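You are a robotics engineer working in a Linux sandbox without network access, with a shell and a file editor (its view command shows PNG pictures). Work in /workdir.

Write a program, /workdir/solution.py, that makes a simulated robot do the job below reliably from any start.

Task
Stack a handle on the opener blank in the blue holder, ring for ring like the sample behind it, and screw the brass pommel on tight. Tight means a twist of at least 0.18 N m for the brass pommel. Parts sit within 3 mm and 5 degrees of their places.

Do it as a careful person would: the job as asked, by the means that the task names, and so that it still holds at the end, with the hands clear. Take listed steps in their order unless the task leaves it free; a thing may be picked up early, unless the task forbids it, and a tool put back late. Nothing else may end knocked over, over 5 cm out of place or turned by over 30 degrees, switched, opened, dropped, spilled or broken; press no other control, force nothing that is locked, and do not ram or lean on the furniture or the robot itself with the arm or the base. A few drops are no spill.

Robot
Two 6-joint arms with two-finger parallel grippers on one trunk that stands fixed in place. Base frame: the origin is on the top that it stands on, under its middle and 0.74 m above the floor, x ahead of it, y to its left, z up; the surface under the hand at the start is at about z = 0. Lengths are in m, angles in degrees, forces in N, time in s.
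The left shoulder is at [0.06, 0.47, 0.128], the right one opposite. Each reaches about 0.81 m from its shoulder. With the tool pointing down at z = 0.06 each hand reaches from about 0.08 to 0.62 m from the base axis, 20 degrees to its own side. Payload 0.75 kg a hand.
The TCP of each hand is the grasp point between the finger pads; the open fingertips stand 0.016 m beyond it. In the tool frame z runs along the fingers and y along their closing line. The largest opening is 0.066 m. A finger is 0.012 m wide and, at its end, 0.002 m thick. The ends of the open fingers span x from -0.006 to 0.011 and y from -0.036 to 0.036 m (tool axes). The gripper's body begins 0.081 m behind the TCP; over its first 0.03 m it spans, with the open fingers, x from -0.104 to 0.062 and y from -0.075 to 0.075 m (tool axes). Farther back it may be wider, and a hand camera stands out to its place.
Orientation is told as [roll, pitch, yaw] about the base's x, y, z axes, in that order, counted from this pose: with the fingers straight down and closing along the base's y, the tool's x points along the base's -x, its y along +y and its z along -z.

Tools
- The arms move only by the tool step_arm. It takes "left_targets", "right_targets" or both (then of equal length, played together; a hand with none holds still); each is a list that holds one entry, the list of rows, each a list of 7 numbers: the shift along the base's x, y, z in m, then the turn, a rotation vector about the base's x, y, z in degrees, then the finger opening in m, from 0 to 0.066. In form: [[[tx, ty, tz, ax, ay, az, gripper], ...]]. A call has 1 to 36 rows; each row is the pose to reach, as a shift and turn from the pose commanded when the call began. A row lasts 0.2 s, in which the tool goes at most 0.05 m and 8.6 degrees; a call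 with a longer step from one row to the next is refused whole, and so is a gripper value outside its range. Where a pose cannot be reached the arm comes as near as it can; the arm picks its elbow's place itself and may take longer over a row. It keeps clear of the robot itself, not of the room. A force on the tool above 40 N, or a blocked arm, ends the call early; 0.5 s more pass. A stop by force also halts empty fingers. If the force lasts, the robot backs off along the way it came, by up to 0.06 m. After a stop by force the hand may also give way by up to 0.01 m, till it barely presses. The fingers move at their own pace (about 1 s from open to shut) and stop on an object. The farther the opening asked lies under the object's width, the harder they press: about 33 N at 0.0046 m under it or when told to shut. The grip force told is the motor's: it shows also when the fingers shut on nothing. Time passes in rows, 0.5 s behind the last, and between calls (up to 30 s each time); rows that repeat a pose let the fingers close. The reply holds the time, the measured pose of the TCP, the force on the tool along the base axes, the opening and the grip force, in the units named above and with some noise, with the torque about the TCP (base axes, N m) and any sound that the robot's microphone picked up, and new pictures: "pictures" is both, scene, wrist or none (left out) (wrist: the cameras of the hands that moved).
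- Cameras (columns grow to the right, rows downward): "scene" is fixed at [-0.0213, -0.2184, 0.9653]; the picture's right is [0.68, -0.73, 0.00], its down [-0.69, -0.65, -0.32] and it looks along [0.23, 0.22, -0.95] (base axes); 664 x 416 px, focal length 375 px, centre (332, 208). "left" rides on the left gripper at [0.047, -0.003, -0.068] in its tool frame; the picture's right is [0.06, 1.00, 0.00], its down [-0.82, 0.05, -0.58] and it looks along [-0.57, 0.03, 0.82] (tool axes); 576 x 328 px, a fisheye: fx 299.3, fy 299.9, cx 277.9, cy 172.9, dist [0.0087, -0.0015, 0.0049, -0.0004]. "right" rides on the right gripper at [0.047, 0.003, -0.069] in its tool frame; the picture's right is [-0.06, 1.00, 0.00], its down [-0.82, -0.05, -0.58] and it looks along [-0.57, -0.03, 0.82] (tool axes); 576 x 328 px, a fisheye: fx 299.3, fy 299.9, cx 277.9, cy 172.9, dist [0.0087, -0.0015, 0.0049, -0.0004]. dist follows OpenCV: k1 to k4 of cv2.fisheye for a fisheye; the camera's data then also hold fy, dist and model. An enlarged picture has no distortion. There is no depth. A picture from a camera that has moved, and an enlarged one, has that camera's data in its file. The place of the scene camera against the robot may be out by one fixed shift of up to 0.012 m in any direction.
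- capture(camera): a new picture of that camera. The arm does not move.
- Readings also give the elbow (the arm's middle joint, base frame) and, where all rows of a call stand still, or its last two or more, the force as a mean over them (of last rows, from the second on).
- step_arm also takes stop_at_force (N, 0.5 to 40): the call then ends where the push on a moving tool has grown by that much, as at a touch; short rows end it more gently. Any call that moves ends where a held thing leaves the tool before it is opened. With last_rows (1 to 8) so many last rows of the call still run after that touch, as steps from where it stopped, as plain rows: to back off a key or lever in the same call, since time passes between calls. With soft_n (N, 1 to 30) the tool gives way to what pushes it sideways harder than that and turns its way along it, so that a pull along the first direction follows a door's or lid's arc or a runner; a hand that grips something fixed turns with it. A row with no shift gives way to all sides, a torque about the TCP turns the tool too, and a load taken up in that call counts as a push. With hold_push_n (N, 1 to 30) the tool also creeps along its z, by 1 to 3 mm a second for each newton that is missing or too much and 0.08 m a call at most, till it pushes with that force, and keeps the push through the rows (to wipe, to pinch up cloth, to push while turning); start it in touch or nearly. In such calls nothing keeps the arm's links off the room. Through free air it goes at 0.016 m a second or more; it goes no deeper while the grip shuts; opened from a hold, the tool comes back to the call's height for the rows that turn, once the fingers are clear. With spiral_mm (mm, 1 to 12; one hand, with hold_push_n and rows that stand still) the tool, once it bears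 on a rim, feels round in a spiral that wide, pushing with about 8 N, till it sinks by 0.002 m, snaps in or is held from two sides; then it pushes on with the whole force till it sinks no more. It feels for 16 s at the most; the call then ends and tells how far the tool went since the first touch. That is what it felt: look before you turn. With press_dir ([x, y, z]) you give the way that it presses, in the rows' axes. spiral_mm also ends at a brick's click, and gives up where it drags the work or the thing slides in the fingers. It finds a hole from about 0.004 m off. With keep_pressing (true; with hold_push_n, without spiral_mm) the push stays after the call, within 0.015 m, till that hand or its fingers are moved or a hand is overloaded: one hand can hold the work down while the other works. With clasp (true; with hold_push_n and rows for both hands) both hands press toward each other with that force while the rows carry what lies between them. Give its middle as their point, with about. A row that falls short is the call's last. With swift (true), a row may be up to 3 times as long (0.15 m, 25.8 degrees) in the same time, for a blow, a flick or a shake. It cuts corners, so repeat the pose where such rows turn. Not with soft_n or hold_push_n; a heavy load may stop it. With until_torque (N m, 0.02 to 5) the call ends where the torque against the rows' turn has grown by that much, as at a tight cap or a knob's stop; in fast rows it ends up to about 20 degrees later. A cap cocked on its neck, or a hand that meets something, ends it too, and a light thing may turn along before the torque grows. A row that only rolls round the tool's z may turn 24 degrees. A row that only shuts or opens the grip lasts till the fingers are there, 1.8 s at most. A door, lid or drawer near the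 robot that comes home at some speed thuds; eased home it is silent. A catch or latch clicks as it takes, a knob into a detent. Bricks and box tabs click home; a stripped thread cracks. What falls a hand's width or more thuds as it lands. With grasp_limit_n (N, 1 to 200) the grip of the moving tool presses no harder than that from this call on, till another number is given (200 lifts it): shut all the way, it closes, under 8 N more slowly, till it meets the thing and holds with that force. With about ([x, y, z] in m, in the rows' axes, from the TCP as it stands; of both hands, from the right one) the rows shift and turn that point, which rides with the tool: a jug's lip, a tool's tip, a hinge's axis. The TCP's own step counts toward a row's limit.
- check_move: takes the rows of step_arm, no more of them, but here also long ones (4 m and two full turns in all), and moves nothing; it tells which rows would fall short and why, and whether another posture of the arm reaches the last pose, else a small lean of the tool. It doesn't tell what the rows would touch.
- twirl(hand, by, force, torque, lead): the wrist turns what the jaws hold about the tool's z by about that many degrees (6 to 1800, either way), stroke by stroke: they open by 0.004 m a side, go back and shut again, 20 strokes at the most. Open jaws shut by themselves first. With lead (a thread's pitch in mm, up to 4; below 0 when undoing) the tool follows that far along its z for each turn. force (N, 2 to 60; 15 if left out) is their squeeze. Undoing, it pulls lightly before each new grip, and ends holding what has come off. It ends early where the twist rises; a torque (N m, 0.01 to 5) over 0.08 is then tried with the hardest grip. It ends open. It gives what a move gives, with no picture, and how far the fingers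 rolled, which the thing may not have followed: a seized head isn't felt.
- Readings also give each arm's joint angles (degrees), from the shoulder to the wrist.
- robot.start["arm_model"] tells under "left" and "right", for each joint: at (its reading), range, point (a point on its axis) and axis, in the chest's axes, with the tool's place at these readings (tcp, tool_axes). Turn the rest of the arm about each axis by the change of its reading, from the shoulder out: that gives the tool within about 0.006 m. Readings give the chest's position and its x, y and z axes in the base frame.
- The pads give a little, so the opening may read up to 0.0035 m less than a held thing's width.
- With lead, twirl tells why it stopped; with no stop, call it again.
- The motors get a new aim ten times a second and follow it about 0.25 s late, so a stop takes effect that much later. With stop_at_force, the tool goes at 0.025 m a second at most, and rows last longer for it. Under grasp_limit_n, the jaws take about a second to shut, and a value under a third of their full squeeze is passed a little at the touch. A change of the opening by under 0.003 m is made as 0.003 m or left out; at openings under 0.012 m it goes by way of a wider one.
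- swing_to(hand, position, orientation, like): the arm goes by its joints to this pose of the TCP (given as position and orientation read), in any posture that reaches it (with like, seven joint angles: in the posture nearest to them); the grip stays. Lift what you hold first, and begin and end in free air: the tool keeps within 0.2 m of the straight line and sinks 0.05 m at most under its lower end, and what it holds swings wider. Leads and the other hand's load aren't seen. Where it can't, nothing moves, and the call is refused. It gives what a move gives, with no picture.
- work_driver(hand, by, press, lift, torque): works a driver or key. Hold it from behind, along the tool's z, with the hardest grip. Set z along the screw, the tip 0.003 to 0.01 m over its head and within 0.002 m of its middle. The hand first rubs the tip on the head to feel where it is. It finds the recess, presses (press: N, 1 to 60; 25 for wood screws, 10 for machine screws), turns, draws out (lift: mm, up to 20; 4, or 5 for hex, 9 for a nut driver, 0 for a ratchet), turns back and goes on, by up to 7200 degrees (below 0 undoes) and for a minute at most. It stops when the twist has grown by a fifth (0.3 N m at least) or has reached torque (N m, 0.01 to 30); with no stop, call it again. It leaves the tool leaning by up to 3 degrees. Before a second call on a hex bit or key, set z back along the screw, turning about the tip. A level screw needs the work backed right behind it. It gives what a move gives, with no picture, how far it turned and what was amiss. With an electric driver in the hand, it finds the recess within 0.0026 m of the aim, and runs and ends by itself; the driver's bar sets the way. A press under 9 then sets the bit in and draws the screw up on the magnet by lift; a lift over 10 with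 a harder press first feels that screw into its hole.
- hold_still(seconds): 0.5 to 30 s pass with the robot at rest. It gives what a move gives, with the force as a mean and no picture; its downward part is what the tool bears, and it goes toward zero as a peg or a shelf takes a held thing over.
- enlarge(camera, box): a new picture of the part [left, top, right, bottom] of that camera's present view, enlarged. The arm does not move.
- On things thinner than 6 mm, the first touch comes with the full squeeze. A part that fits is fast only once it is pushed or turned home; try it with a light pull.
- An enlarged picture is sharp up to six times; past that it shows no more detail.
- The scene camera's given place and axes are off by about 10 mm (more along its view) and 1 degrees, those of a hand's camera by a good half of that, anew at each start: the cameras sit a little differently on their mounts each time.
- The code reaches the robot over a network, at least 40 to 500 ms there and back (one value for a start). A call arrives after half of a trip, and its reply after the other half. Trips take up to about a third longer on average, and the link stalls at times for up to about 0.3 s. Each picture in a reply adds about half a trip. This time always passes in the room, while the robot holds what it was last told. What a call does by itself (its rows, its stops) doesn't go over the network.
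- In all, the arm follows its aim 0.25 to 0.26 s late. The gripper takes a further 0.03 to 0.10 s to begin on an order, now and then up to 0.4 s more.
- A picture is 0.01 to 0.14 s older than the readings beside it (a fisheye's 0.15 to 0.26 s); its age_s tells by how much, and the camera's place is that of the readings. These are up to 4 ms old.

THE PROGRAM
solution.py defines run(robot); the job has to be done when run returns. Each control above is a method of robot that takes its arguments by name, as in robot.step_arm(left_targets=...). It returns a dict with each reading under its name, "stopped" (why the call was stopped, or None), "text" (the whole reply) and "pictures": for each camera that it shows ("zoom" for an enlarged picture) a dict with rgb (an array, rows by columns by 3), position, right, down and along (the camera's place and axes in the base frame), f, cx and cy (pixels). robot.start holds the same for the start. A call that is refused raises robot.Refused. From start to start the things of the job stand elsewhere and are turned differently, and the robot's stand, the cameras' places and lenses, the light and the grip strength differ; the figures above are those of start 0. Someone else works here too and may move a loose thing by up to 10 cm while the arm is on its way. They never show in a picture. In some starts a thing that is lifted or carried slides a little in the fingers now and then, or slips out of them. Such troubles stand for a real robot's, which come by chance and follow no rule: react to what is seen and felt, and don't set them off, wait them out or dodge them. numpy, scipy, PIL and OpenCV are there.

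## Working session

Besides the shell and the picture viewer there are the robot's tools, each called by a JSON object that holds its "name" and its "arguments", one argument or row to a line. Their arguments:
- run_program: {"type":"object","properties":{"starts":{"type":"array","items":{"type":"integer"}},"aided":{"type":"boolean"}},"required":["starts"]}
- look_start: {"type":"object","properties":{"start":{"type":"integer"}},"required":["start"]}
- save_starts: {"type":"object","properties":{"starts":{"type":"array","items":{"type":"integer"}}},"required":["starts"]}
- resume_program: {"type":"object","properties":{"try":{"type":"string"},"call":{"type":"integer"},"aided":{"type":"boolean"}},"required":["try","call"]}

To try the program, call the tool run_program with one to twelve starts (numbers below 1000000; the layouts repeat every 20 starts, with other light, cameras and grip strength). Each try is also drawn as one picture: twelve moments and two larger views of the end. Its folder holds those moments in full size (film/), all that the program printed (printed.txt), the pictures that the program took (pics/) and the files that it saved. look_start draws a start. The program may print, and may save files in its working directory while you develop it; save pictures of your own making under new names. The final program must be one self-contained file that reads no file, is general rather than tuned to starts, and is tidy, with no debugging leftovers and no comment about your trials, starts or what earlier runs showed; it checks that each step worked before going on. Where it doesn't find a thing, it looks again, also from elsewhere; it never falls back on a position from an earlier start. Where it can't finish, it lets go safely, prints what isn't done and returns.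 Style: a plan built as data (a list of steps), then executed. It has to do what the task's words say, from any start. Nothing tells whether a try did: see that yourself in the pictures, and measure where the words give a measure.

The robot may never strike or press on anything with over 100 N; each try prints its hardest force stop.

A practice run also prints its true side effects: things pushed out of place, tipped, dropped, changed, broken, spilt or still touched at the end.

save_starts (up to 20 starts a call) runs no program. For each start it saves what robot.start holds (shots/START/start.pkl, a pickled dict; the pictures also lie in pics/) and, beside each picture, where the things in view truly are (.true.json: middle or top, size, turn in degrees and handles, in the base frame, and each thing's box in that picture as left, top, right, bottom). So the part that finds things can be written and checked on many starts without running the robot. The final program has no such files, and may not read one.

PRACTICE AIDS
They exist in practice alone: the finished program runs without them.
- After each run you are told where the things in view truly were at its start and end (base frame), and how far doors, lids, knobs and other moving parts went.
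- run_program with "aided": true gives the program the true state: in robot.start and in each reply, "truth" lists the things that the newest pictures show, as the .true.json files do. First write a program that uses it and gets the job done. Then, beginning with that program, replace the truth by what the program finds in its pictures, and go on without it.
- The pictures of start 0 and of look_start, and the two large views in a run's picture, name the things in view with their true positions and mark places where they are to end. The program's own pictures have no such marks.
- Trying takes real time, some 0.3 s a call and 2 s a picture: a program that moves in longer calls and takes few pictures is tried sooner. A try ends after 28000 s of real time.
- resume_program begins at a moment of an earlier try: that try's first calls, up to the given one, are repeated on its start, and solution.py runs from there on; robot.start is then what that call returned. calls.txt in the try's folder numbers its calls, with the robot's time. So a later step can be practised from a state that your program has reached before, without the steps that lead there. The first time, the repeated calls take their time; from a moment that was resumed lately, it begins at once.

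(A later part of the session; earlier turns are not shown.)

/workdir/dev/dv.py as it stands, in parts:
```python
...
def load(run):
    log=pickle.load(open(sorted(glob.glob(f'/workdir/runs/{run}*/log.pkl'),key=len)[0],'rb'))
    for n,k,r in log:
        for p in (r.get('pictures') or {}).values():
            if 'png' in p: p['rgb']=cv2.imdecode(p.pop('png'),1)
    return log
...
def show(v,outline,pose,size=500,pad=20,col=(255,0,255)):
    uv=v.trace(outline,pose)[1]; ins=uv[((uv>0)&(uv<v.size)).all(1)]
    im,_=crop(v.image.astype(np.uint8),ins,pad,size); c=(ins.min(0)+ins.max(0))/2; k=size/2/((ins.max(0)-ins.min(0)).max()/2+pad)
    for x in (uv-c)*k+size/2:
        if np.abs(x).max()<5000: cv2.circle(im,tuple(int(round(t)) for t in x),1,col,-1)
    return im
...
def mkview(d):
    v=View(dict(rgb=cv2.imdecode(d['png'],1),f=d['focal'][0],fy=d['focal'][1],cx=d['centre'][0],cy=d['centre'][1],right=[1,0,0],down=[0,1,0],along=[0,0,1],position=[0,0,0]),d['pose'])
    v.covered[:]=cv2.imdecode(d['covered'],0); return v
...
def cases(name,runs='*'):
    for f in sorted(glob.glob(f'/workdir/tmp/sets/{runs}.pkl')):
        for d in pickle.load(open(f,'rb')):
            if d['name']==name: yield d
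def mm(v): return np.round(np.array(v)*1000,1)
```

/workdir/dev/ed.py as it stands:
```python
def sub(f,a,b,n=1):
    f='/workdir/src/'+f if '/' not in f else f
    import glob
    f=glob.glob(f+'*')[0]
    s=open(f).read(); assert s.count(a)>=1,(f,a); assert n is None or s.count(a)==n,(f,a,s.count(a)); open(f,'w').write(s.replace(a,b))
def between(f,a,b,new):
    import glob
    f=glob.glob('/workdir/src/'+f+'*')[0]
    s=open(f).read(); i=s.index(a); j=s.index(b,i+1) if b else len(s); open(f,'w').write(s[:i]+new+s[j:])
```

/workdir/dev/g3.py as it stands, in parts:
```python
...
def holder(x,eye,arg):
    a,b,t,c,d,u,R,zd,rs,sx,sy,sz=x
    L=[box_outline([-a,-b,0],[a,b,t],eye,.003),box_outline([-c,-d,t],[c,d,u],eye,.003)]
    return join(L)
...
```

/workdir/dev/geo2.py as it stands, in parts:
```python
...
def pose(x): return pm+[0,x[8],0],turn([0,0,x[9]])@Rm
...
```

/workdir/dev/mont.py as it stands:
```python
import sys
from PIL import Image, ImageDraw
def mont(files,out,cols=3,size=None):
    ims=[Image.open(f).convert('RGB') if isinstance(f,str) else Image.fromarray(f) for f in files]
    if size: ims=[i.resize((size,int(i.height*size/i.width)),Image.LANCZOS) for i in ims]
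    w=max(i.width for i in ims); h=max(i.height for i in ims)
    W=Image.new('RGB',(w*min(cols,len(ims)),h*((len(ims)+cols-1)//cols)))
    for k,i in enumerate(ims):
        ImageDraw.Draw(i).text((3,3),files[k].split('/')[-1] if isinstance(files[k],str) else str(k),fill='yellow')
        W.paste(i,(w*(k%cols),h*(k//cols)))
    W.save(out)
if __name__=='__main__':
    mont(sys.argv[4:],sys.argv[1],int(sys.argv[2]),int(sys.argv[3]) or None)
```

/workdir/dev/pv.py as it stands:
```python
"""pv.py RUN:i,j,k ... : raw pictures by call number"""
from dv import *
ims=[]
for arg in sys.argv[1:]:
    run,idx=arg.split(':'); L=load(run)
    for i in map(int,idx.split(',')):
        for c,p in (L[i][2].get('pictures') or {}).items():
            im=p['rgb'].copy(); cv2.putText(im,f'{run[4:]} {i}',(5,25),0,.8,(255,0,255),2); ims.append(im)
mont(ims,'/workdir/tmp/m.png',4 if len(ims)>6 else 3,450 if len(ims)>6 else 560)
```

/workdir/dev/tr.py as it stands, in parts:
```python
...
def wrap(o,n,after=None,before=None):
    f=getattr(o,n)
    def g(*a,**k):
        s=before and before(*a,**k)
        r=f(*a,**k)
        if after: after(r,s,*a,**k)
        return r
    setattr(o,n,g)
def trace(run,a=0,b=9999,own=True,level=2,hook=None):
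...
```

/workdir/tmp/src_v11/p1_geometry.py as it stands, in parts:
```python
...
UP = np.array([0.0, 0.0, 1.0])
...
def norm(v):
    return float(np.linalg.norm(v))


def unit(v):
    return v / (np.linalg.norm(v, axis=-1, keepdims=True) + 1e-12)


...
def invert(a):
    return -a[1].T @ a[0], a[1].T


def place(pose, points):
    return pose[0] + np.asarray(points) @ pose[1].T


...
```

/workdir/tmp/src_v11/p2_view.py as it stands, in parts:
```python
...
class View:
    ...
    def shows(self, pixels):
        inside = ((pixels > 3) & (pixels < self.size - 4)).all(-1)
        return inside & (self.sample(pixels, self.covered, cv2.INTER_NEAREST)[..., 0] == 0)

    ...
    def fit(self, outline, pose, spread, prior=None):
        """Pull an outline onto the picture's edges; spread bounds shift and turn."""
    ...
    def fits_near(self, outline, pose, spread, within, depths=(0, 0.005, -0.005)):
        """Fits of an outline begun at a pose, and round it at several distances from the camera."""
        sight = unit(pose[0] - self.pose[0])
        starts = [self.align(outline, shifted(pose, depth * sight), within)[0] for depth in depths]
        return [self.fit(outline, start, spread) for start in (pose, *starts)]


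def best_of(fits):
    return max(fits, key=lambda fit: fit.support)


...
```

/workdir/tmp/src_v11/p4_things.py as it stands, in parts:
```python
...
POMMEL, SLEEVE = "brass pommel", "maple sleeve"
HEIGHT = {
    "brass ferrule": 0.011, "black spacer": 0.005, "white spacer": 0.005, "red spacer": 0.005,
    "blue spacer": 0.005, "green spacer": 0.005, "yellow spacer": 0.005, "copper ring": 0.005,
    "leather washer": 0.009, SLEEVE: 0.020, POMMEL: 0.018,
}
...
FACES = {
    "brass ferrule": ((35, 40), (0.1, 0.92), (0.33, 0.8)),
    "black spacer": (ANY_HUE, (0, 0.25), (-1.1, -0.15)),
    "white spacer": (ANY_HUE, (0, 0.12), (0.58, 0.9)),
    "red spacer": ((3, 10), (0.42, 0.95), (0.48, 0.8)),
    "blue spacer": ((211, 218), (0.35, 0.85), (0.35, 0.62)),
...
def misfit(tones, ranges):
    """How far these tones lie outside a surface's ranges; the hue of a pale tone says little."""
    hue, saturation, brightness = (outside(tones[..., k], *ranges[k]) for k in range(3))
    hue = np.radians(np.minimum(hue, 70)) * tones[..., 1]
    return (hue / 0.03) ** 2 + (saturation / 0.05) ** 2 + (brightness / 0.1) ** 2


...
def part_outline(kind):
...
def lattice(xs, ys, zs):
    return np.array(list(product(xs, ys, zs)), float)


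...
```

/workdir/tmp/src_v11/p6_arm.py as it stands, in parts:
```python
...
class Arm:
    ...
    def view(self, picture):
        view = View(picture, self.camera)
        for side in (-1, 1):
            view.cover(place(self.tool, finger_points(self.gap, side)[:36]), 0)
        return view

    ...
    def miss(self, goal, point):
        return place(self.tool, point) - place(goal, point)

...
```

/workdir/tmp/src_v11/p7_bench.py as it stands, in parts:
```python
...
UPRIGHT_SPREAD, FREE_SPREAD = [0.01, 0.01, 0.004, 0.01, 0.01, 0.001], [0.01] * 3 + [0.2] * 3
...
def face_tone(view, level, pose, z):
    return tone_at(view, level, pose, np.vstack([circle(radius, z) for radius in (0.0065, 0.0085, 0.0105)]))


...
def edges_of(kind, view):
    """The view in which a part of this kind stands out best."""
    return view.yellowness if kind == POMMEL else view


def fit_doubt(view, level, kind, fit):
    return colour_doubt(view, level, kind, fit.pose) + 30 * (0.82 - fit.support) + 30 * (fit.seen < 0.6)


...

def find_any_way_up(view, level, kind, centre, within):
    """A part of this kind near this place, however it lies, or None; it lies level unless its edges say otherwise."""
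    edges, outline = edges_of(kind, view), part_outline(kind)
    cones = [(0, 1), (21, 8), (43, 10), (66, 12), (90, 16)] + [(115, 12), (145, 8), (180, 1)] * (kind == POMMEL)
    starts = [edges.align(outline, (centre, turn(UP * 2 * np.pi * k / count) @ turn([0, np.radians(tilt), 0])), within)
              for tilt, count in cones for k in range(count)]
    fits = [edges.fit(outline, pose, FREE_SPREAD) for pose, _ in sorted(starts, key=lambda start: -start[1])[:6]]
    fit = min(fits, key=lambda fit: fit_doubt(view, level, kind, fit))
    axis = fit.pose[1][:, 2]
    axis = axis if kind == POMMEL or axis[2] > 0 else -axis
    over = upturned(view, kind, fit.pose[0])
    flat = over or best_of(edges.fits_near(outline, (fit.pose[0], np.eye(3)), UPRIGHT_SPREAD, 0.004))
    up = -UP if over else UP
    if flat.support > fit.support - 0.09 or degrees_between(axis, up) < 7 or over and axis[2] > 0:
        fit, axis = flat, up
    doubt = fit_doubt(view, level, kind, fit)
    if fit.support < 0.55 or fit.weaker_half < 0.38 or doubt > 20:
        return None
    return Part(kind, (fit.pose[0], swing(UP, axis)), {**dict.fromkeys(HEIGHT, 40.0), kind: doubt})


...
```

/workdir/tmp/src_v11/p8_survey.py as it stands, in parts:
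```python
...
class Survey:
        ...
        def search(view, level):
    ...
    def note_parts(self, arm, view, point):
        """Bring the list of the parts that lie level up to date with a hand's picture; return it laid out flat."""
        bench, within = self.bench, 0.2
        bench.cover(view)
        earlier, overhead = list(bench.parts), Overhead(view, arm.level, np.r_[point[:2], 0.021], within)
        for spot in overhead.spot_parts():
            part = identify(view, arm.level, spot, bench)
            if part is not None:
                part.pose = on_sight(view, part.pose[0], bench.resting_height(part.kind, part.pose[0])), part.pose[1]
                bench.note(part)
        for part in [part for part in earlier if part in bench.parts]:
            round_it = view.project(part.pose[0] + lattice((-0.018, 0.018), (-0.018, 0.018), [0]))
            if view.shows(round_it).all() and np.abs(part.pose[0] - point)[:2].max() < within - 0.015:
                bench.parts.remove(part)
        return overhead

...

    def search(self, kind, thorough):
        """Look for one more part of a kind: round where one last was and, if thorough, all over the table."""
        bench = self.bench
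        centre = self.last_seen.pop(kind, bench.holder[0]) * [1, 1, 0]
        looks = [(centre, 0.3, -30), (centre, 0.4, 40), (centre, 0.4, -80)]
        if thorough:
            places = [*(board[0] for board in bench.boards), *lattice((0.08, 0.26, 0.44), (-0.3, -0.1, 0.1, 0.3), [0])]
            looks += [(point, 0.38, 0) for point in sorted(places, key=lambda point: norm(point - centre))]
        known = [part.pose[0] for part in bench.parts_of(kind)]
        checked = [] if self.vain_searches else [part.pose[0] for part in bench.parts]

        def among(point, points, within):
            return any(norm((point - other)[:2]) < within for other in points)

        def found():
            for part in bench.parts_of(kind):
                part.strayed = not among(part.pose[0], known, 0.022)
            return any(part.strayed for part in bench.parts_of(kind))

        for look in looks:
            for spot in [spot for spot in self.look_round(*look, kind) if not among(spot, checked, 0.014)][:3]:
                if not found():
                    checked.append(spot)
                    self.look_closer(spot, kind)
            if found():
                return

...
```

View /workdir/tmp/m.png

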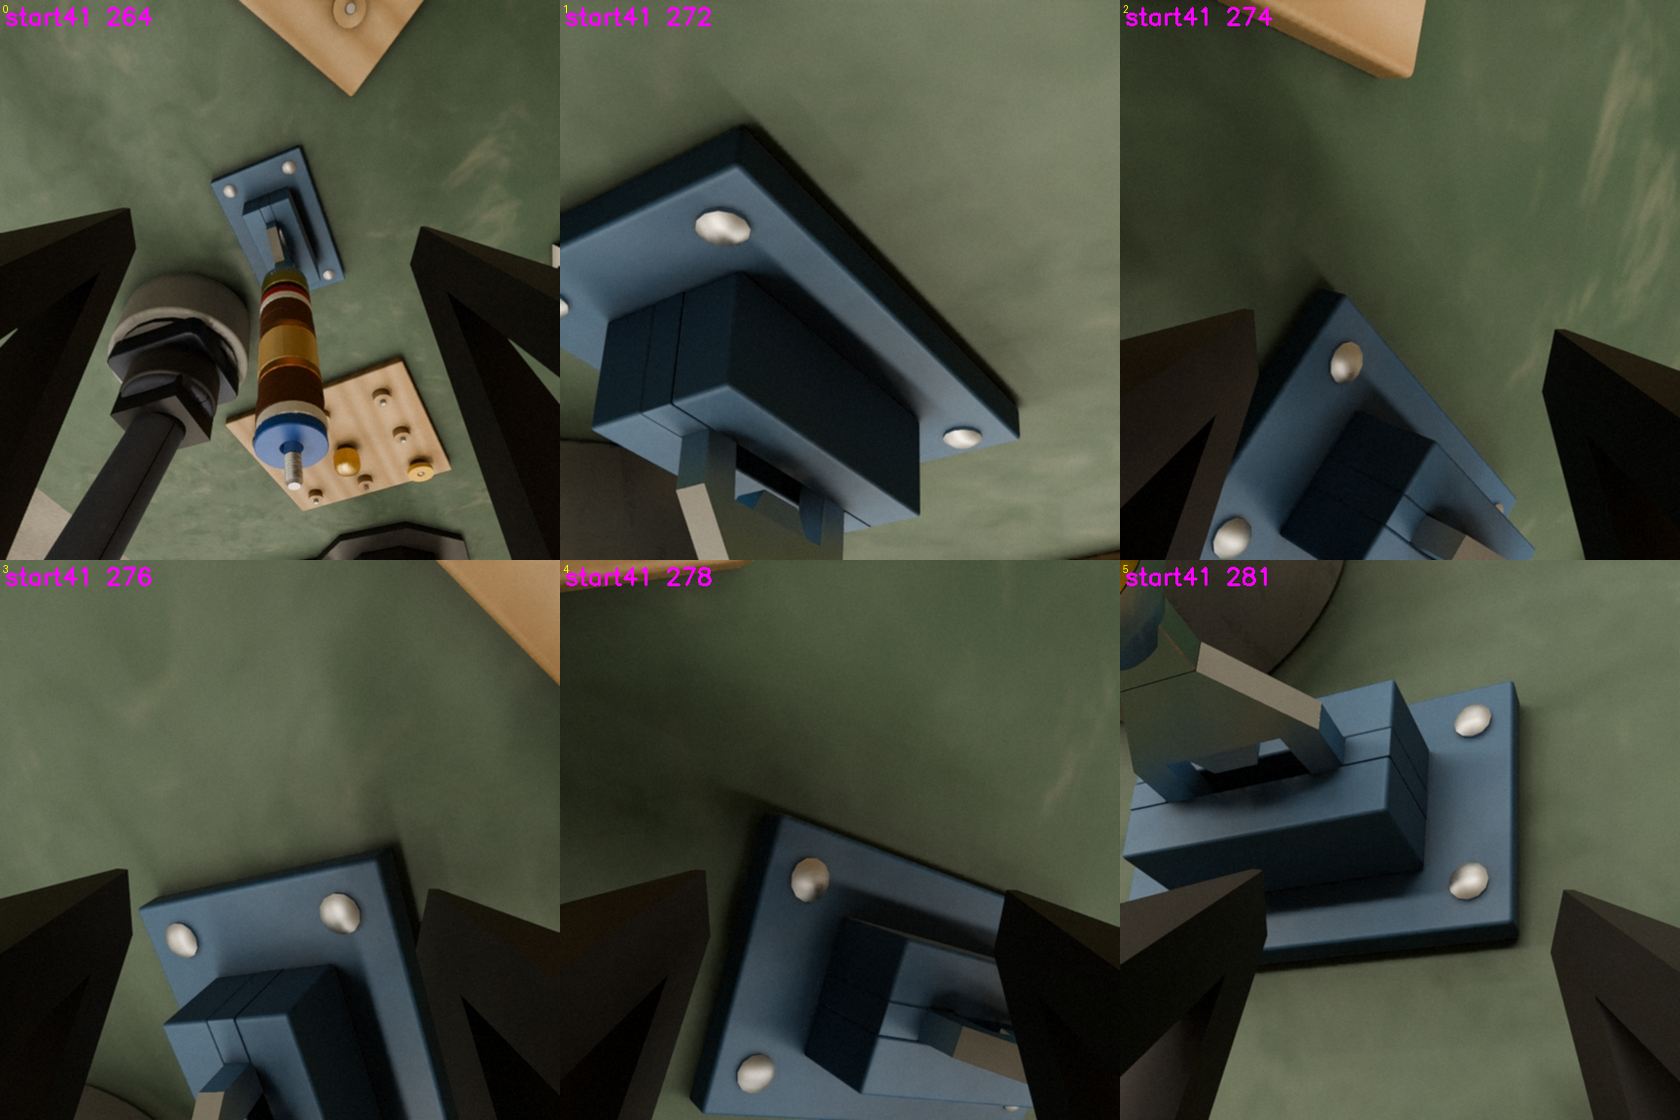

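```bash
cd /workdir/dev; export OMP_NUM_THREADS=1; cat > c3.py <<'E'
"""store the inputs of find_any_way_up that gave a result"""
from tr import *
import os
os.makedirs('/workdir/tmp/strays',exist_ok=True)
def slim(v): return dict(png=cv2.imencode('.png',v.image.astype(np.uint8))[1],focal=v.focal,centre=v.centre,pose=v.pose,covered=cv2.imencode('.png',v.covered)[1])
for run in sys.argv[1:]:
    D=[]
    def hook(M,P):
        wrap(M,'find_any_way_up',lambda r,s,view,level,kind,centre,within:D.append(dict(run=run,i=M.R.i,view=slim(view),level=level,kind=kind,centre=centre,within=within,out=r and (r.pose,r.doubt[kind]))))
    with contextlib.redirect_stdout(io.StringIO()): M,L=trace(run,9999,9999,level=0,hook=hook)
    pickle.dump(D,open(f'/workdir/tmp/strays/{run}.pkl','wb')); print(run,len(D),sum(bool(d['out']) for d in D),flush=True)
E
time python c3.py 036_start41 029_start29 029_start31 029_start32; python pv.py 036_start41:13,17,150,309
```

```text
036_start41 11 5
029_start29 7 7
029_start31 22 14
029_start32 56 48
real	8m54.029s
user	8m45.302s
sys	0m3.388s
```

View /workdir/tmp/m.png

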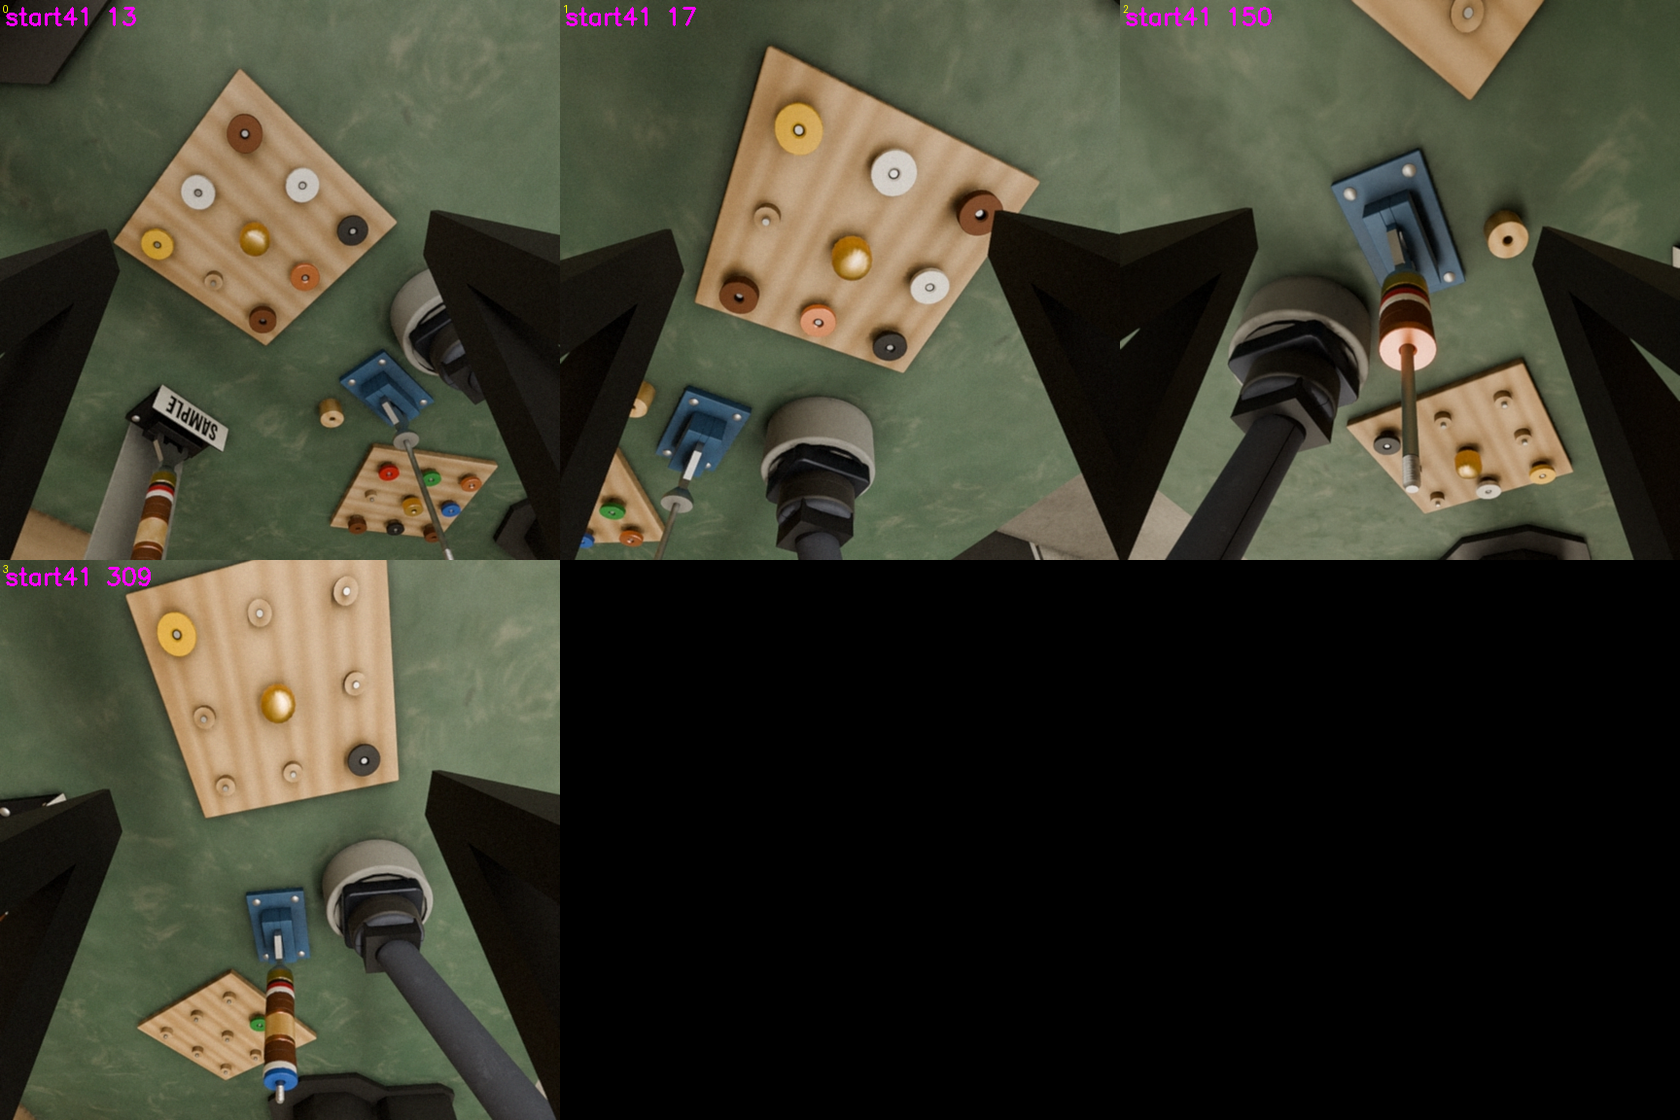

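```bash
cd /workdir/dev; export OMP_NUM_THREADS=1; cat > d27.py <<'E'
from dv import *
ims=[];n=0
for f in sorted(glob.glob('/workdir/tmp/strays/*.pkl')):
    for d in pickle.load(open(f,'rb')):
        if not d['out']: continue
        v=mkview(d['view']); r=find_any_way_up(v,d['level'],d['kind'],d['centre'],d['within'])
        if r is None: print(d['run'],d['i'],d['kind'],'now None'); continue
        ol=part_outline(d['kind']); fit=edges_of(d['kind'],v).fit(ol,r.pose,[1e-4]*3+[1e-3]*3)
        im=show(v,ol,r.pose,220,25); cv2.putText(im,'%d %s %d'%(n,d['run'][-2:],d['i']),(3,14),0,.5,(255,255,0),1); cv2.putText(im,'s%.2f w%.2f n%.2f d%.0f'%(fit.support,fit.weaker_half,fit.seen,r.doubt[d['kind']]),(3,212),0,.5,(255,255,0),1); ims.append(im); n+=1
mont(ims,'/workdir/tmp/m.png',9,220)
E
time python d27.py
```

```text
real	0m23.612s
user	0m23.457s
sys	0m0.080s
```

View /workdir/tmp/m.png

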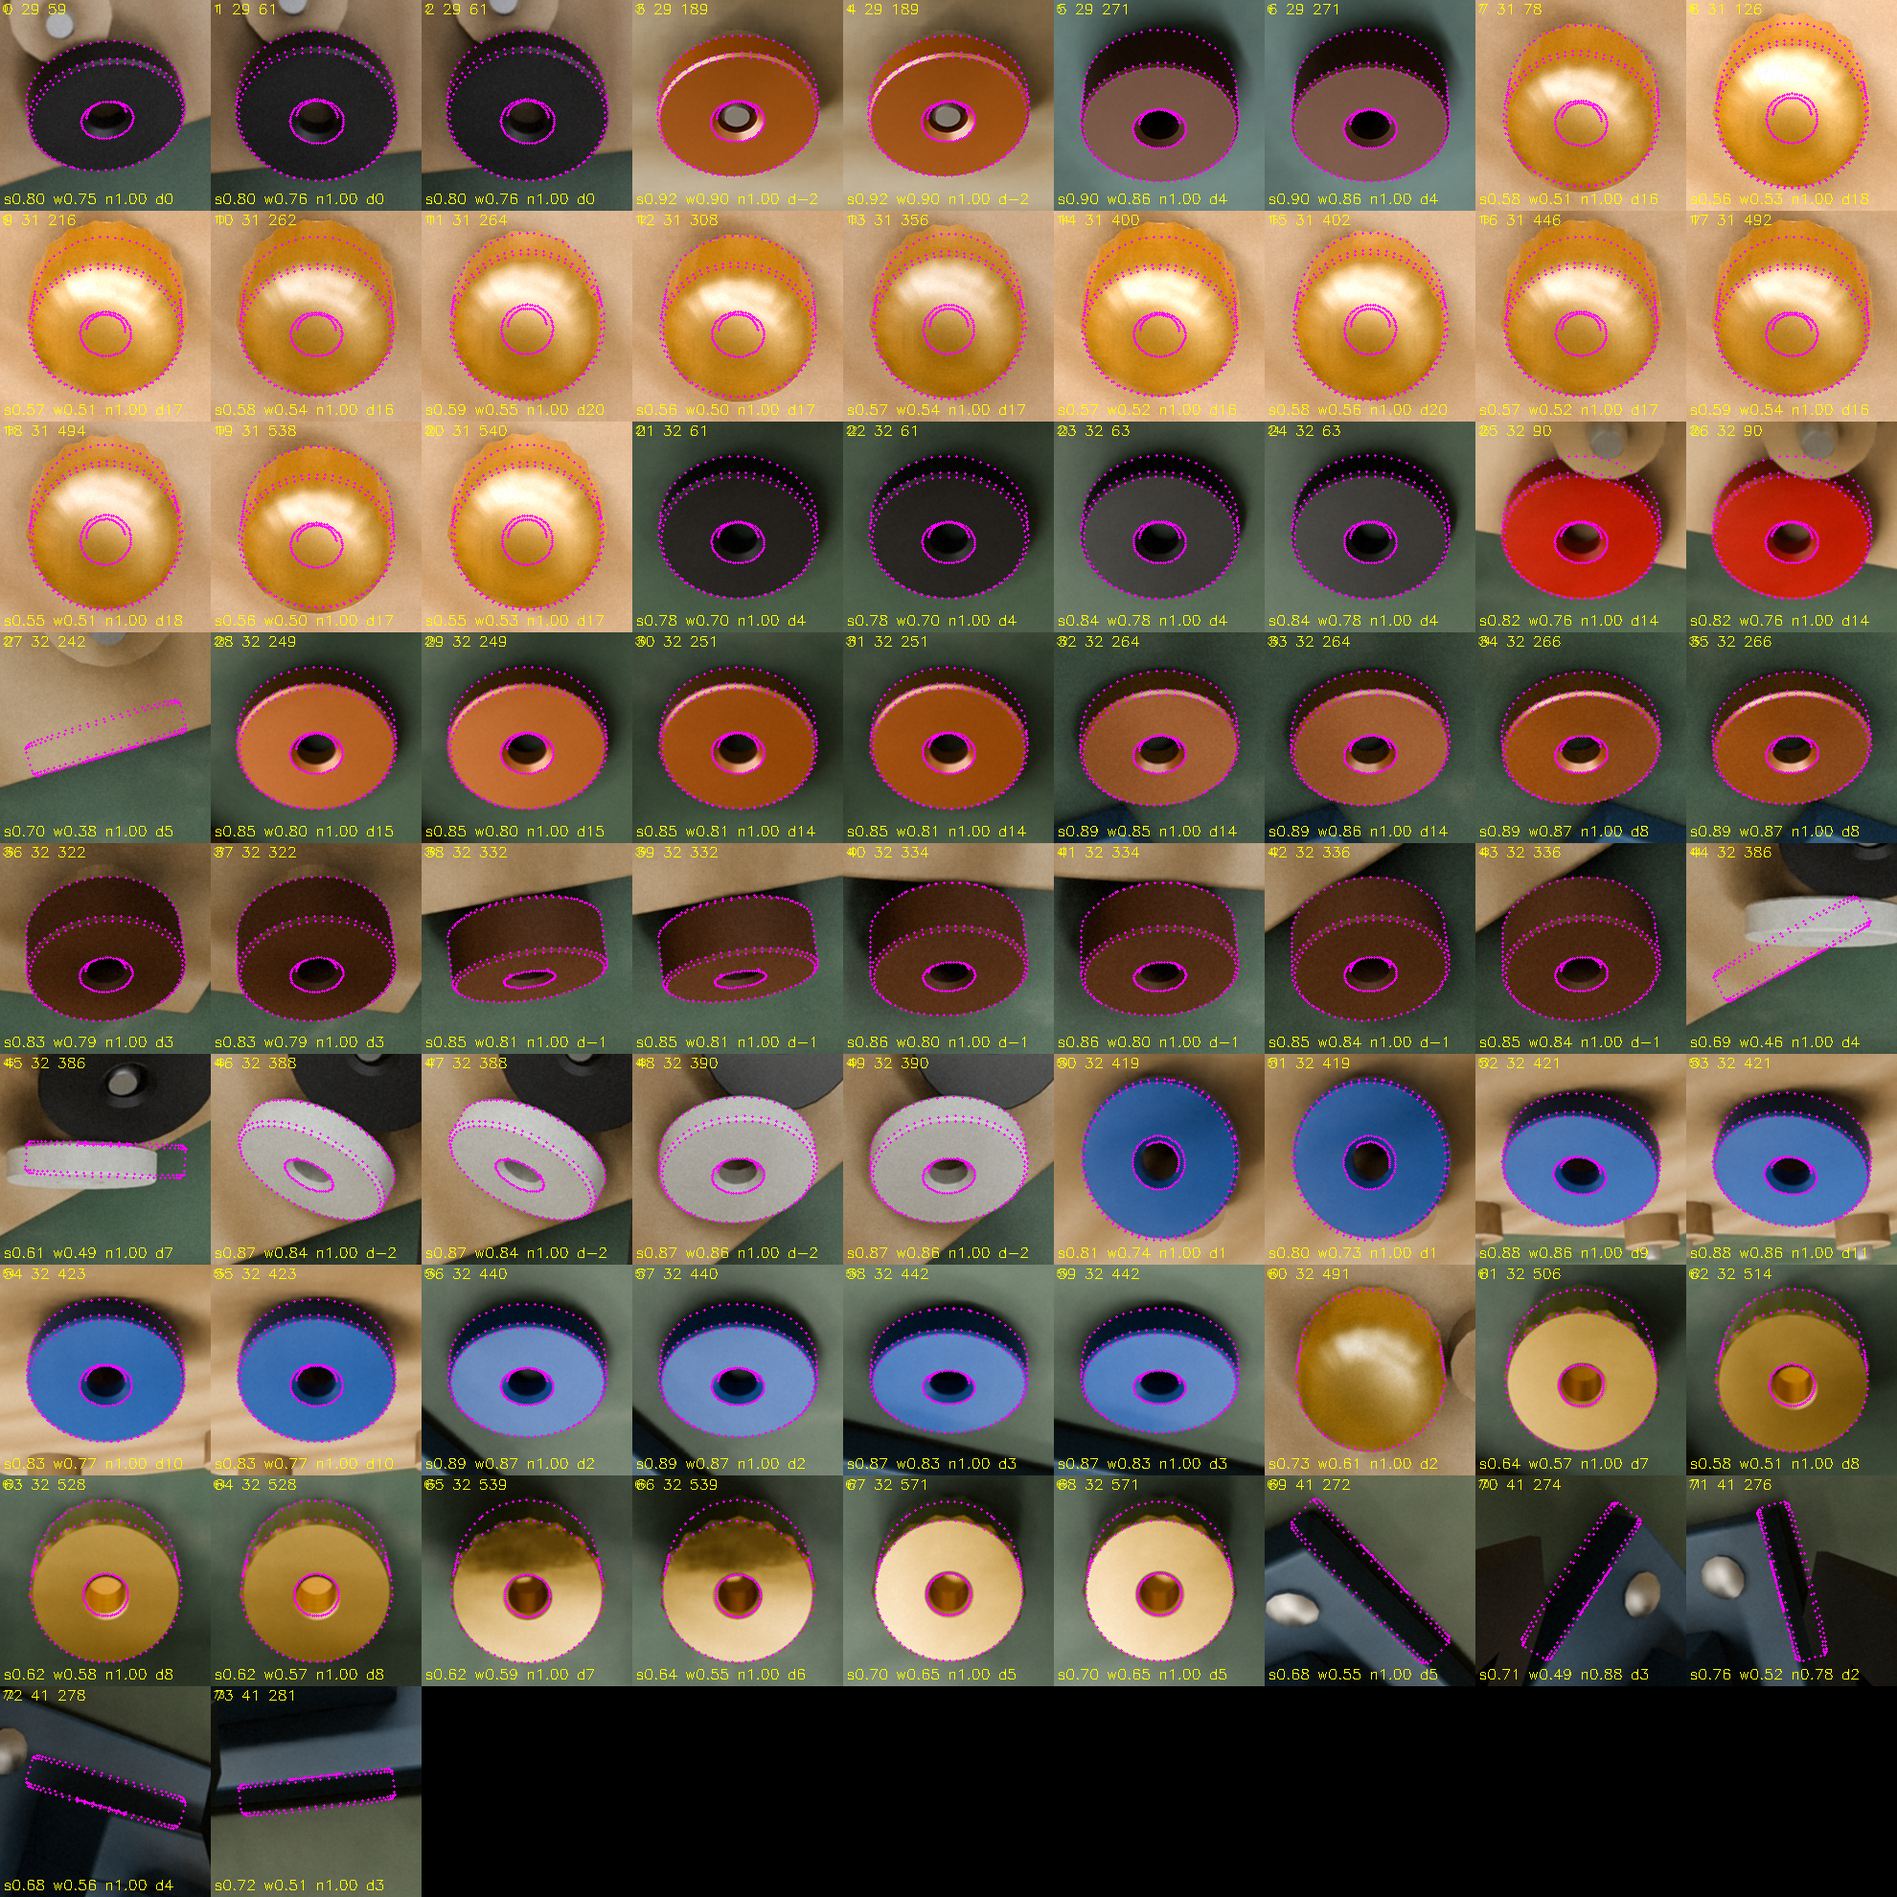

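```bash
cd /workdir/dev; export OMP_NUM_THREADS=1; cat rs.py | head -30; cat ri.py | head -30; cat rt.py | head -30; cat > e.py <<'E'
from ed import *
sub('p7','''def find_any_way_up(view, level, kind, centre, within):''','''def is_borne_out(view, kind, fit):
    """Whether the edges bear a part's fit out; seen edge-on, a ring would half suit any straight edge."""
    if kind == POMMEL:
        return fit.support > 0.55 and fit.weaker_half > 0.38
    edge_on = abs(unit(place(invert(fit.pose), view.pose[0]))[2]) < 0.2
    return fit.support > 0.62 and fit.weaker_half > (0.62 if edge_on else 0.38)


def find_any_way_up(view, level, kind, centre, within):''')
sub('p7','''    fit = min(fits, key=lambda fit: fit_doubt(view, level, kind, fit))
''','''    fit = min(fits, key=lambda fit: fit_doubt(view, level, kind, fit) + 10 * (not is_borne_out(view, kind, fit)))
''')
sub('p7','''    if fit.support < 0.55 or fit.weaker_half < 0.38 or doubt > 20:
''','''    if doubt > 20 or not is_borne_out(view, kind, fit):
''')
sub('p8','''            if view.shows(round_it).all() and np.abs(part.pose[0] - point)[:2].max() < within - 0.015:
''','''            if view.shows(round_it).all() and norm((part.pose[0] - point)[:2]) < 0.11:
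''')
between('p8','    def search(self, kind, thorough):','        known = [part','''    def search(self, kind, thorough):
        """Look for one more part of a kind: round where one last was, if known, and if thorough all over the table."""
        bench = self.bench
        centre = self.last_seen.get(kind, bench.holder[0]) * [1, 1, 0]
        looks = [(centre, 0.3, -30), (centre, 0.4, 40), (centre, 0.4, -80)]
        if thorough:
            boards = [(board[0], 0.35, 0) for board in bench.boards]
            places = lattice((0.08, 0.26, 0.44), (-0.3, -0.1, 0.1, 0.3), [0])
            looks = looks + boards if kind in self.last_seen or kind == SLEEVE else boards + looks
            looks += [(point, 0.38, 0) for point in sorted(places, key=lambda point: norm(point - centre))]
        self.last_seen.pop(kind, None)
''')
E
python e.py; sed -i 's/^mont(.*/print(n)/' d27.py; python d27.py
```

```text
"""regression of tops_stack"""
from dv import *
n=0
for d in cases('tops'):
    v=mkview(d['view']); b=Bench([]); b.holder=d['holder']; b.stacked=d['stacked']; n+=1
    r=tops_stack(v,d['level'],d['kind'],b,d['top']-b.holder[0]-b.stack_top*UP)
    if bool(r)!=bool(d['out']): print(d['run'],d['i'],d['kind'],d['stacked'][-1:],d['side'],'old',d['out'],'new',r)
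print(n)
"""regression of inspect"""
from dv import *
class A: pass
sel=sys.argv[1] if sys.argv[1:] else '*'
ims=[];n=0;t0=time.time()
for d in cases('inspect',sel):
    v=mkview(d['view']); b=mkbench(d['bench']); H=Hands.__new__(Hands); H.bench=b; H.last_seen={}; H.failed_grasps=[]
    part=min(b.parts,key=lambda p:norm(p.pose[0]-d['pose'][0]))
    a=A(); a.level=d['level']; a.drift=d['drift']; a.look=lambda *x:v
    try: r=H.inspect(a,part); out=shifted(r.pose,a.drift)
    except Setback: out=None
    o=d['out']; n+=1
    if (out is None)!=(o is None) or out is not None and (norm(out[0]-o[0])>.0012 or degrees_between(out[1][:,2],o[1][:,2])>3) or d['kind']==POMMEL:
        f=lambda x:None if x is None else '%s t%.0f'%(mm(x[0]),degrees_between(x[1][:,2],UP))
        print(len(ims),d['run'],d['i'],d['kind'],'old',f(o),'new',f(out))
        ims.append(show(v,part_outline(d['kind']),out or o or d['pose'],250,40))
print(n,time.time()-t0)
mont(ims,'/workdir/tmp/m.png',6)
"""regression of measure_tip"""
from dv import *
class A: pass
ims=[];n=0;t0=time.time()
sel=sys.argv[1] if sys.argv[1:] else '*'
F=[];S=[]
f0=View.fit
def fit(*a,**k):
    r=f0(*a,**k); F.append(r); return r
View.fit=fit
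for d in cases('tip',sel):
    v=mkview(d['view']); b=mkbench(d['bench']); H=Job.__new__(Job); H.bench=b
    a=A(); a.rod_drift=None if d['first'] else d['tip']-b.tip; a.level=d['level']; F.clear()
    try: H.measure_tip(a,v); out=H.rod_end(a)
    except Setback: out=None
    o=d['out']; n+=1
    fs=[f for f in F if out is not None and norm(f.pose[0]-out)<1e-9] or [best_of(F[-7:])]
    odd=out is None or o is None or norm(out-o)>.0007 or (not d['first'] and norm(out-d['tip'])>.006) or fs[0].support<.7
    S.append(fs[0].support)
    if odd:
        print(len(ims),d['run'],d['i'],len(b.stacked),b.stacked[-1:],d['first'],'exp',mm(d['tip']),'old',o if o is None else mm(o-d['tip']),'new',out if out is None else mm(out-d['tip']),'s%.2f seen %.2f'%(fs[0].support,fs[0].seen),'ODD'*int(odd))
        ims.append(show(v,tip_outline(ROD_TOP-b.stack_top),fs[0].pose,250,75))
print(np.sort(S)[:20].round(2))
print(n,time.time()-t0)
mont(ims,'/workdir/tmp/m.png',7)
029_start31 78 brass ferrule now None
029_start31 126 brass ferrule now None
029_start31 216 brass ferrule now None
029_start31 262 brass ferrule now None
029_start31 264 brass ferrule now None
029_start31 308 brass ferrule now None
029_start31 356 brass ferrule now None
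029_start31 400 brass ferrule now None
029_start31 402 brass ferrule now None
029_start31 446 brass ferrule now None
029_start31 492 brass ferrule now None
029_start31 494 brass ferrule now None
029_start31 538 brass ferrule now None
029_start31 540 brass ferrule now None
029_start32 242 copper ring now None
029_start32 386 white spacer now None
029_start32 386 white spacer now None
036_start41 272 black spacer now None
036_start41 274 black spacer now None
036_start41 276 black spacer now None
036_start41 278 black spacer now None
036_start41 281 black spacer now None
52
```

```bash
cd /workdir/dev; export OMP_NUM_THREADS=1; cat > e.py <<'E'
from ed import *
sub('p8','''            if view.shows(round_it).all() and norm((part.pose[0] - point)[:2]) < 0.11:
''','''            well_shown = 0.11 if part.doubt[part.kind] < 8 else within - 0.015
            if view.shows(round_it).all() and norm((part.pose[0] - point)[:2]) < well_shown:
''')
E
python e.py; cat ../tmp/c.txt; cat > d28.py <<'E'
from dv import *
ims=[];S={}
for d in cases('tops','03[1-6]*'):
    v=mkview(d['view']); kind=d['kind']; middle=d['top']+HEIGHT[kind]/2*UP
    fits=v.fits_near(part_outline(kind),(middle,np.eye(3)),UPRIGHT_SPREAD,0.008); fit=best_of(fits); miss=fit.pose[0]-middle
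    face=face_tone(v,d['level'],fit.pose,HEIGHT[kind]/2); S.setdefault(kind,[]).append(fit.support)
    if not d['out'] or fit.support<.66 or abs(miss[2])>.0037:
        print(len(ims),d['run'],d['i'],kind,d['out'],d['side'],'s%.2f'%fit.support,mm(miss),face.round(2),'misfit %.1f rival %.1f'%(misfit(face,FACES[kind]),misfit(face,FACES[d['stacked'][-1]]) if d['stacked'] else -1),[round(float(f.support),2) for f in fits])
        ims.append(show(v,part_outline(kind),fit.pose,300,60))
for k in S: print(k,np.percentile(S[k],[0,5,50]).round(2))
mont(ims,'/workdir/tmp/m.png',5,300)
E
python d28.py
```

```text
036_start41 123
036_start43 105
036_start59 104
036_start60 105
036_start21 113
036_start23 104
0 034_start71 174 copper ring False False s0.87 [-0.2  0.2 -0.5] [22.64  0.65  0.33] misfit 0.5 rival 0.1 [0.87, 0.87, 0.87, 0.87]
1 034_start71 176 copper ring False True s0.79 [ 0.3 -0.1  1.4] [22.39  0.64  0.19] misfit 4.4 rival 0.0 [0.79, 0.79, 0.78, 0.79]
2 036_start43 153 copper ring False False s0.88 [ 0.1 -0.2 -0.6] [23.52  0.58  0.31] misfit 0.8 rival 0.0 [0.88, 0.88, 0.88, 0.88]
3 036_start43 155 copper ring False True s0.88 [-0.3 -0.9  2.1] [25.57  0.65  0.28] misfit 1.6 rival 0.3 [0.87, 0.88, 0.87, 0.87]
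4 036_start59 150 copper ring False False s0.88 [-0.6 -0.9 -0.4] [24.1   0.75  0.35] misfit 0.3 rival 0.2 [0.88, 0.88, 0.88, 0.88]
5 036_start60 146 copper ring False False s0.89 [-0.3 -0.3 -0.5] [23.    0.64  0.31] misfit 0.7 rival 0.0 [0.89, 0.89, 0.88, 0.89]
6 036_start60 148 copper ring False True s0.81 [ 0.1 -0.8  1.9] [22.58  0.62  0.3 ] misfit 0.9 rival 0.0 [0.81, 0.81, 0.81, 0.81]
brass ferrule [0.82 0.83 0.87]
black spacer [0.72 0.73 0.8 ]
red spacer [0.78 0.79 0.84]
white spacer [0.81 0.83 0.87]
leather washer [0.67 0.7  0.79]
copper ring [0.79 0.81 0.87]
maple sleeve [0.8  0.82 0.87]
blue spacer [0.77 0.81 0.86]
```

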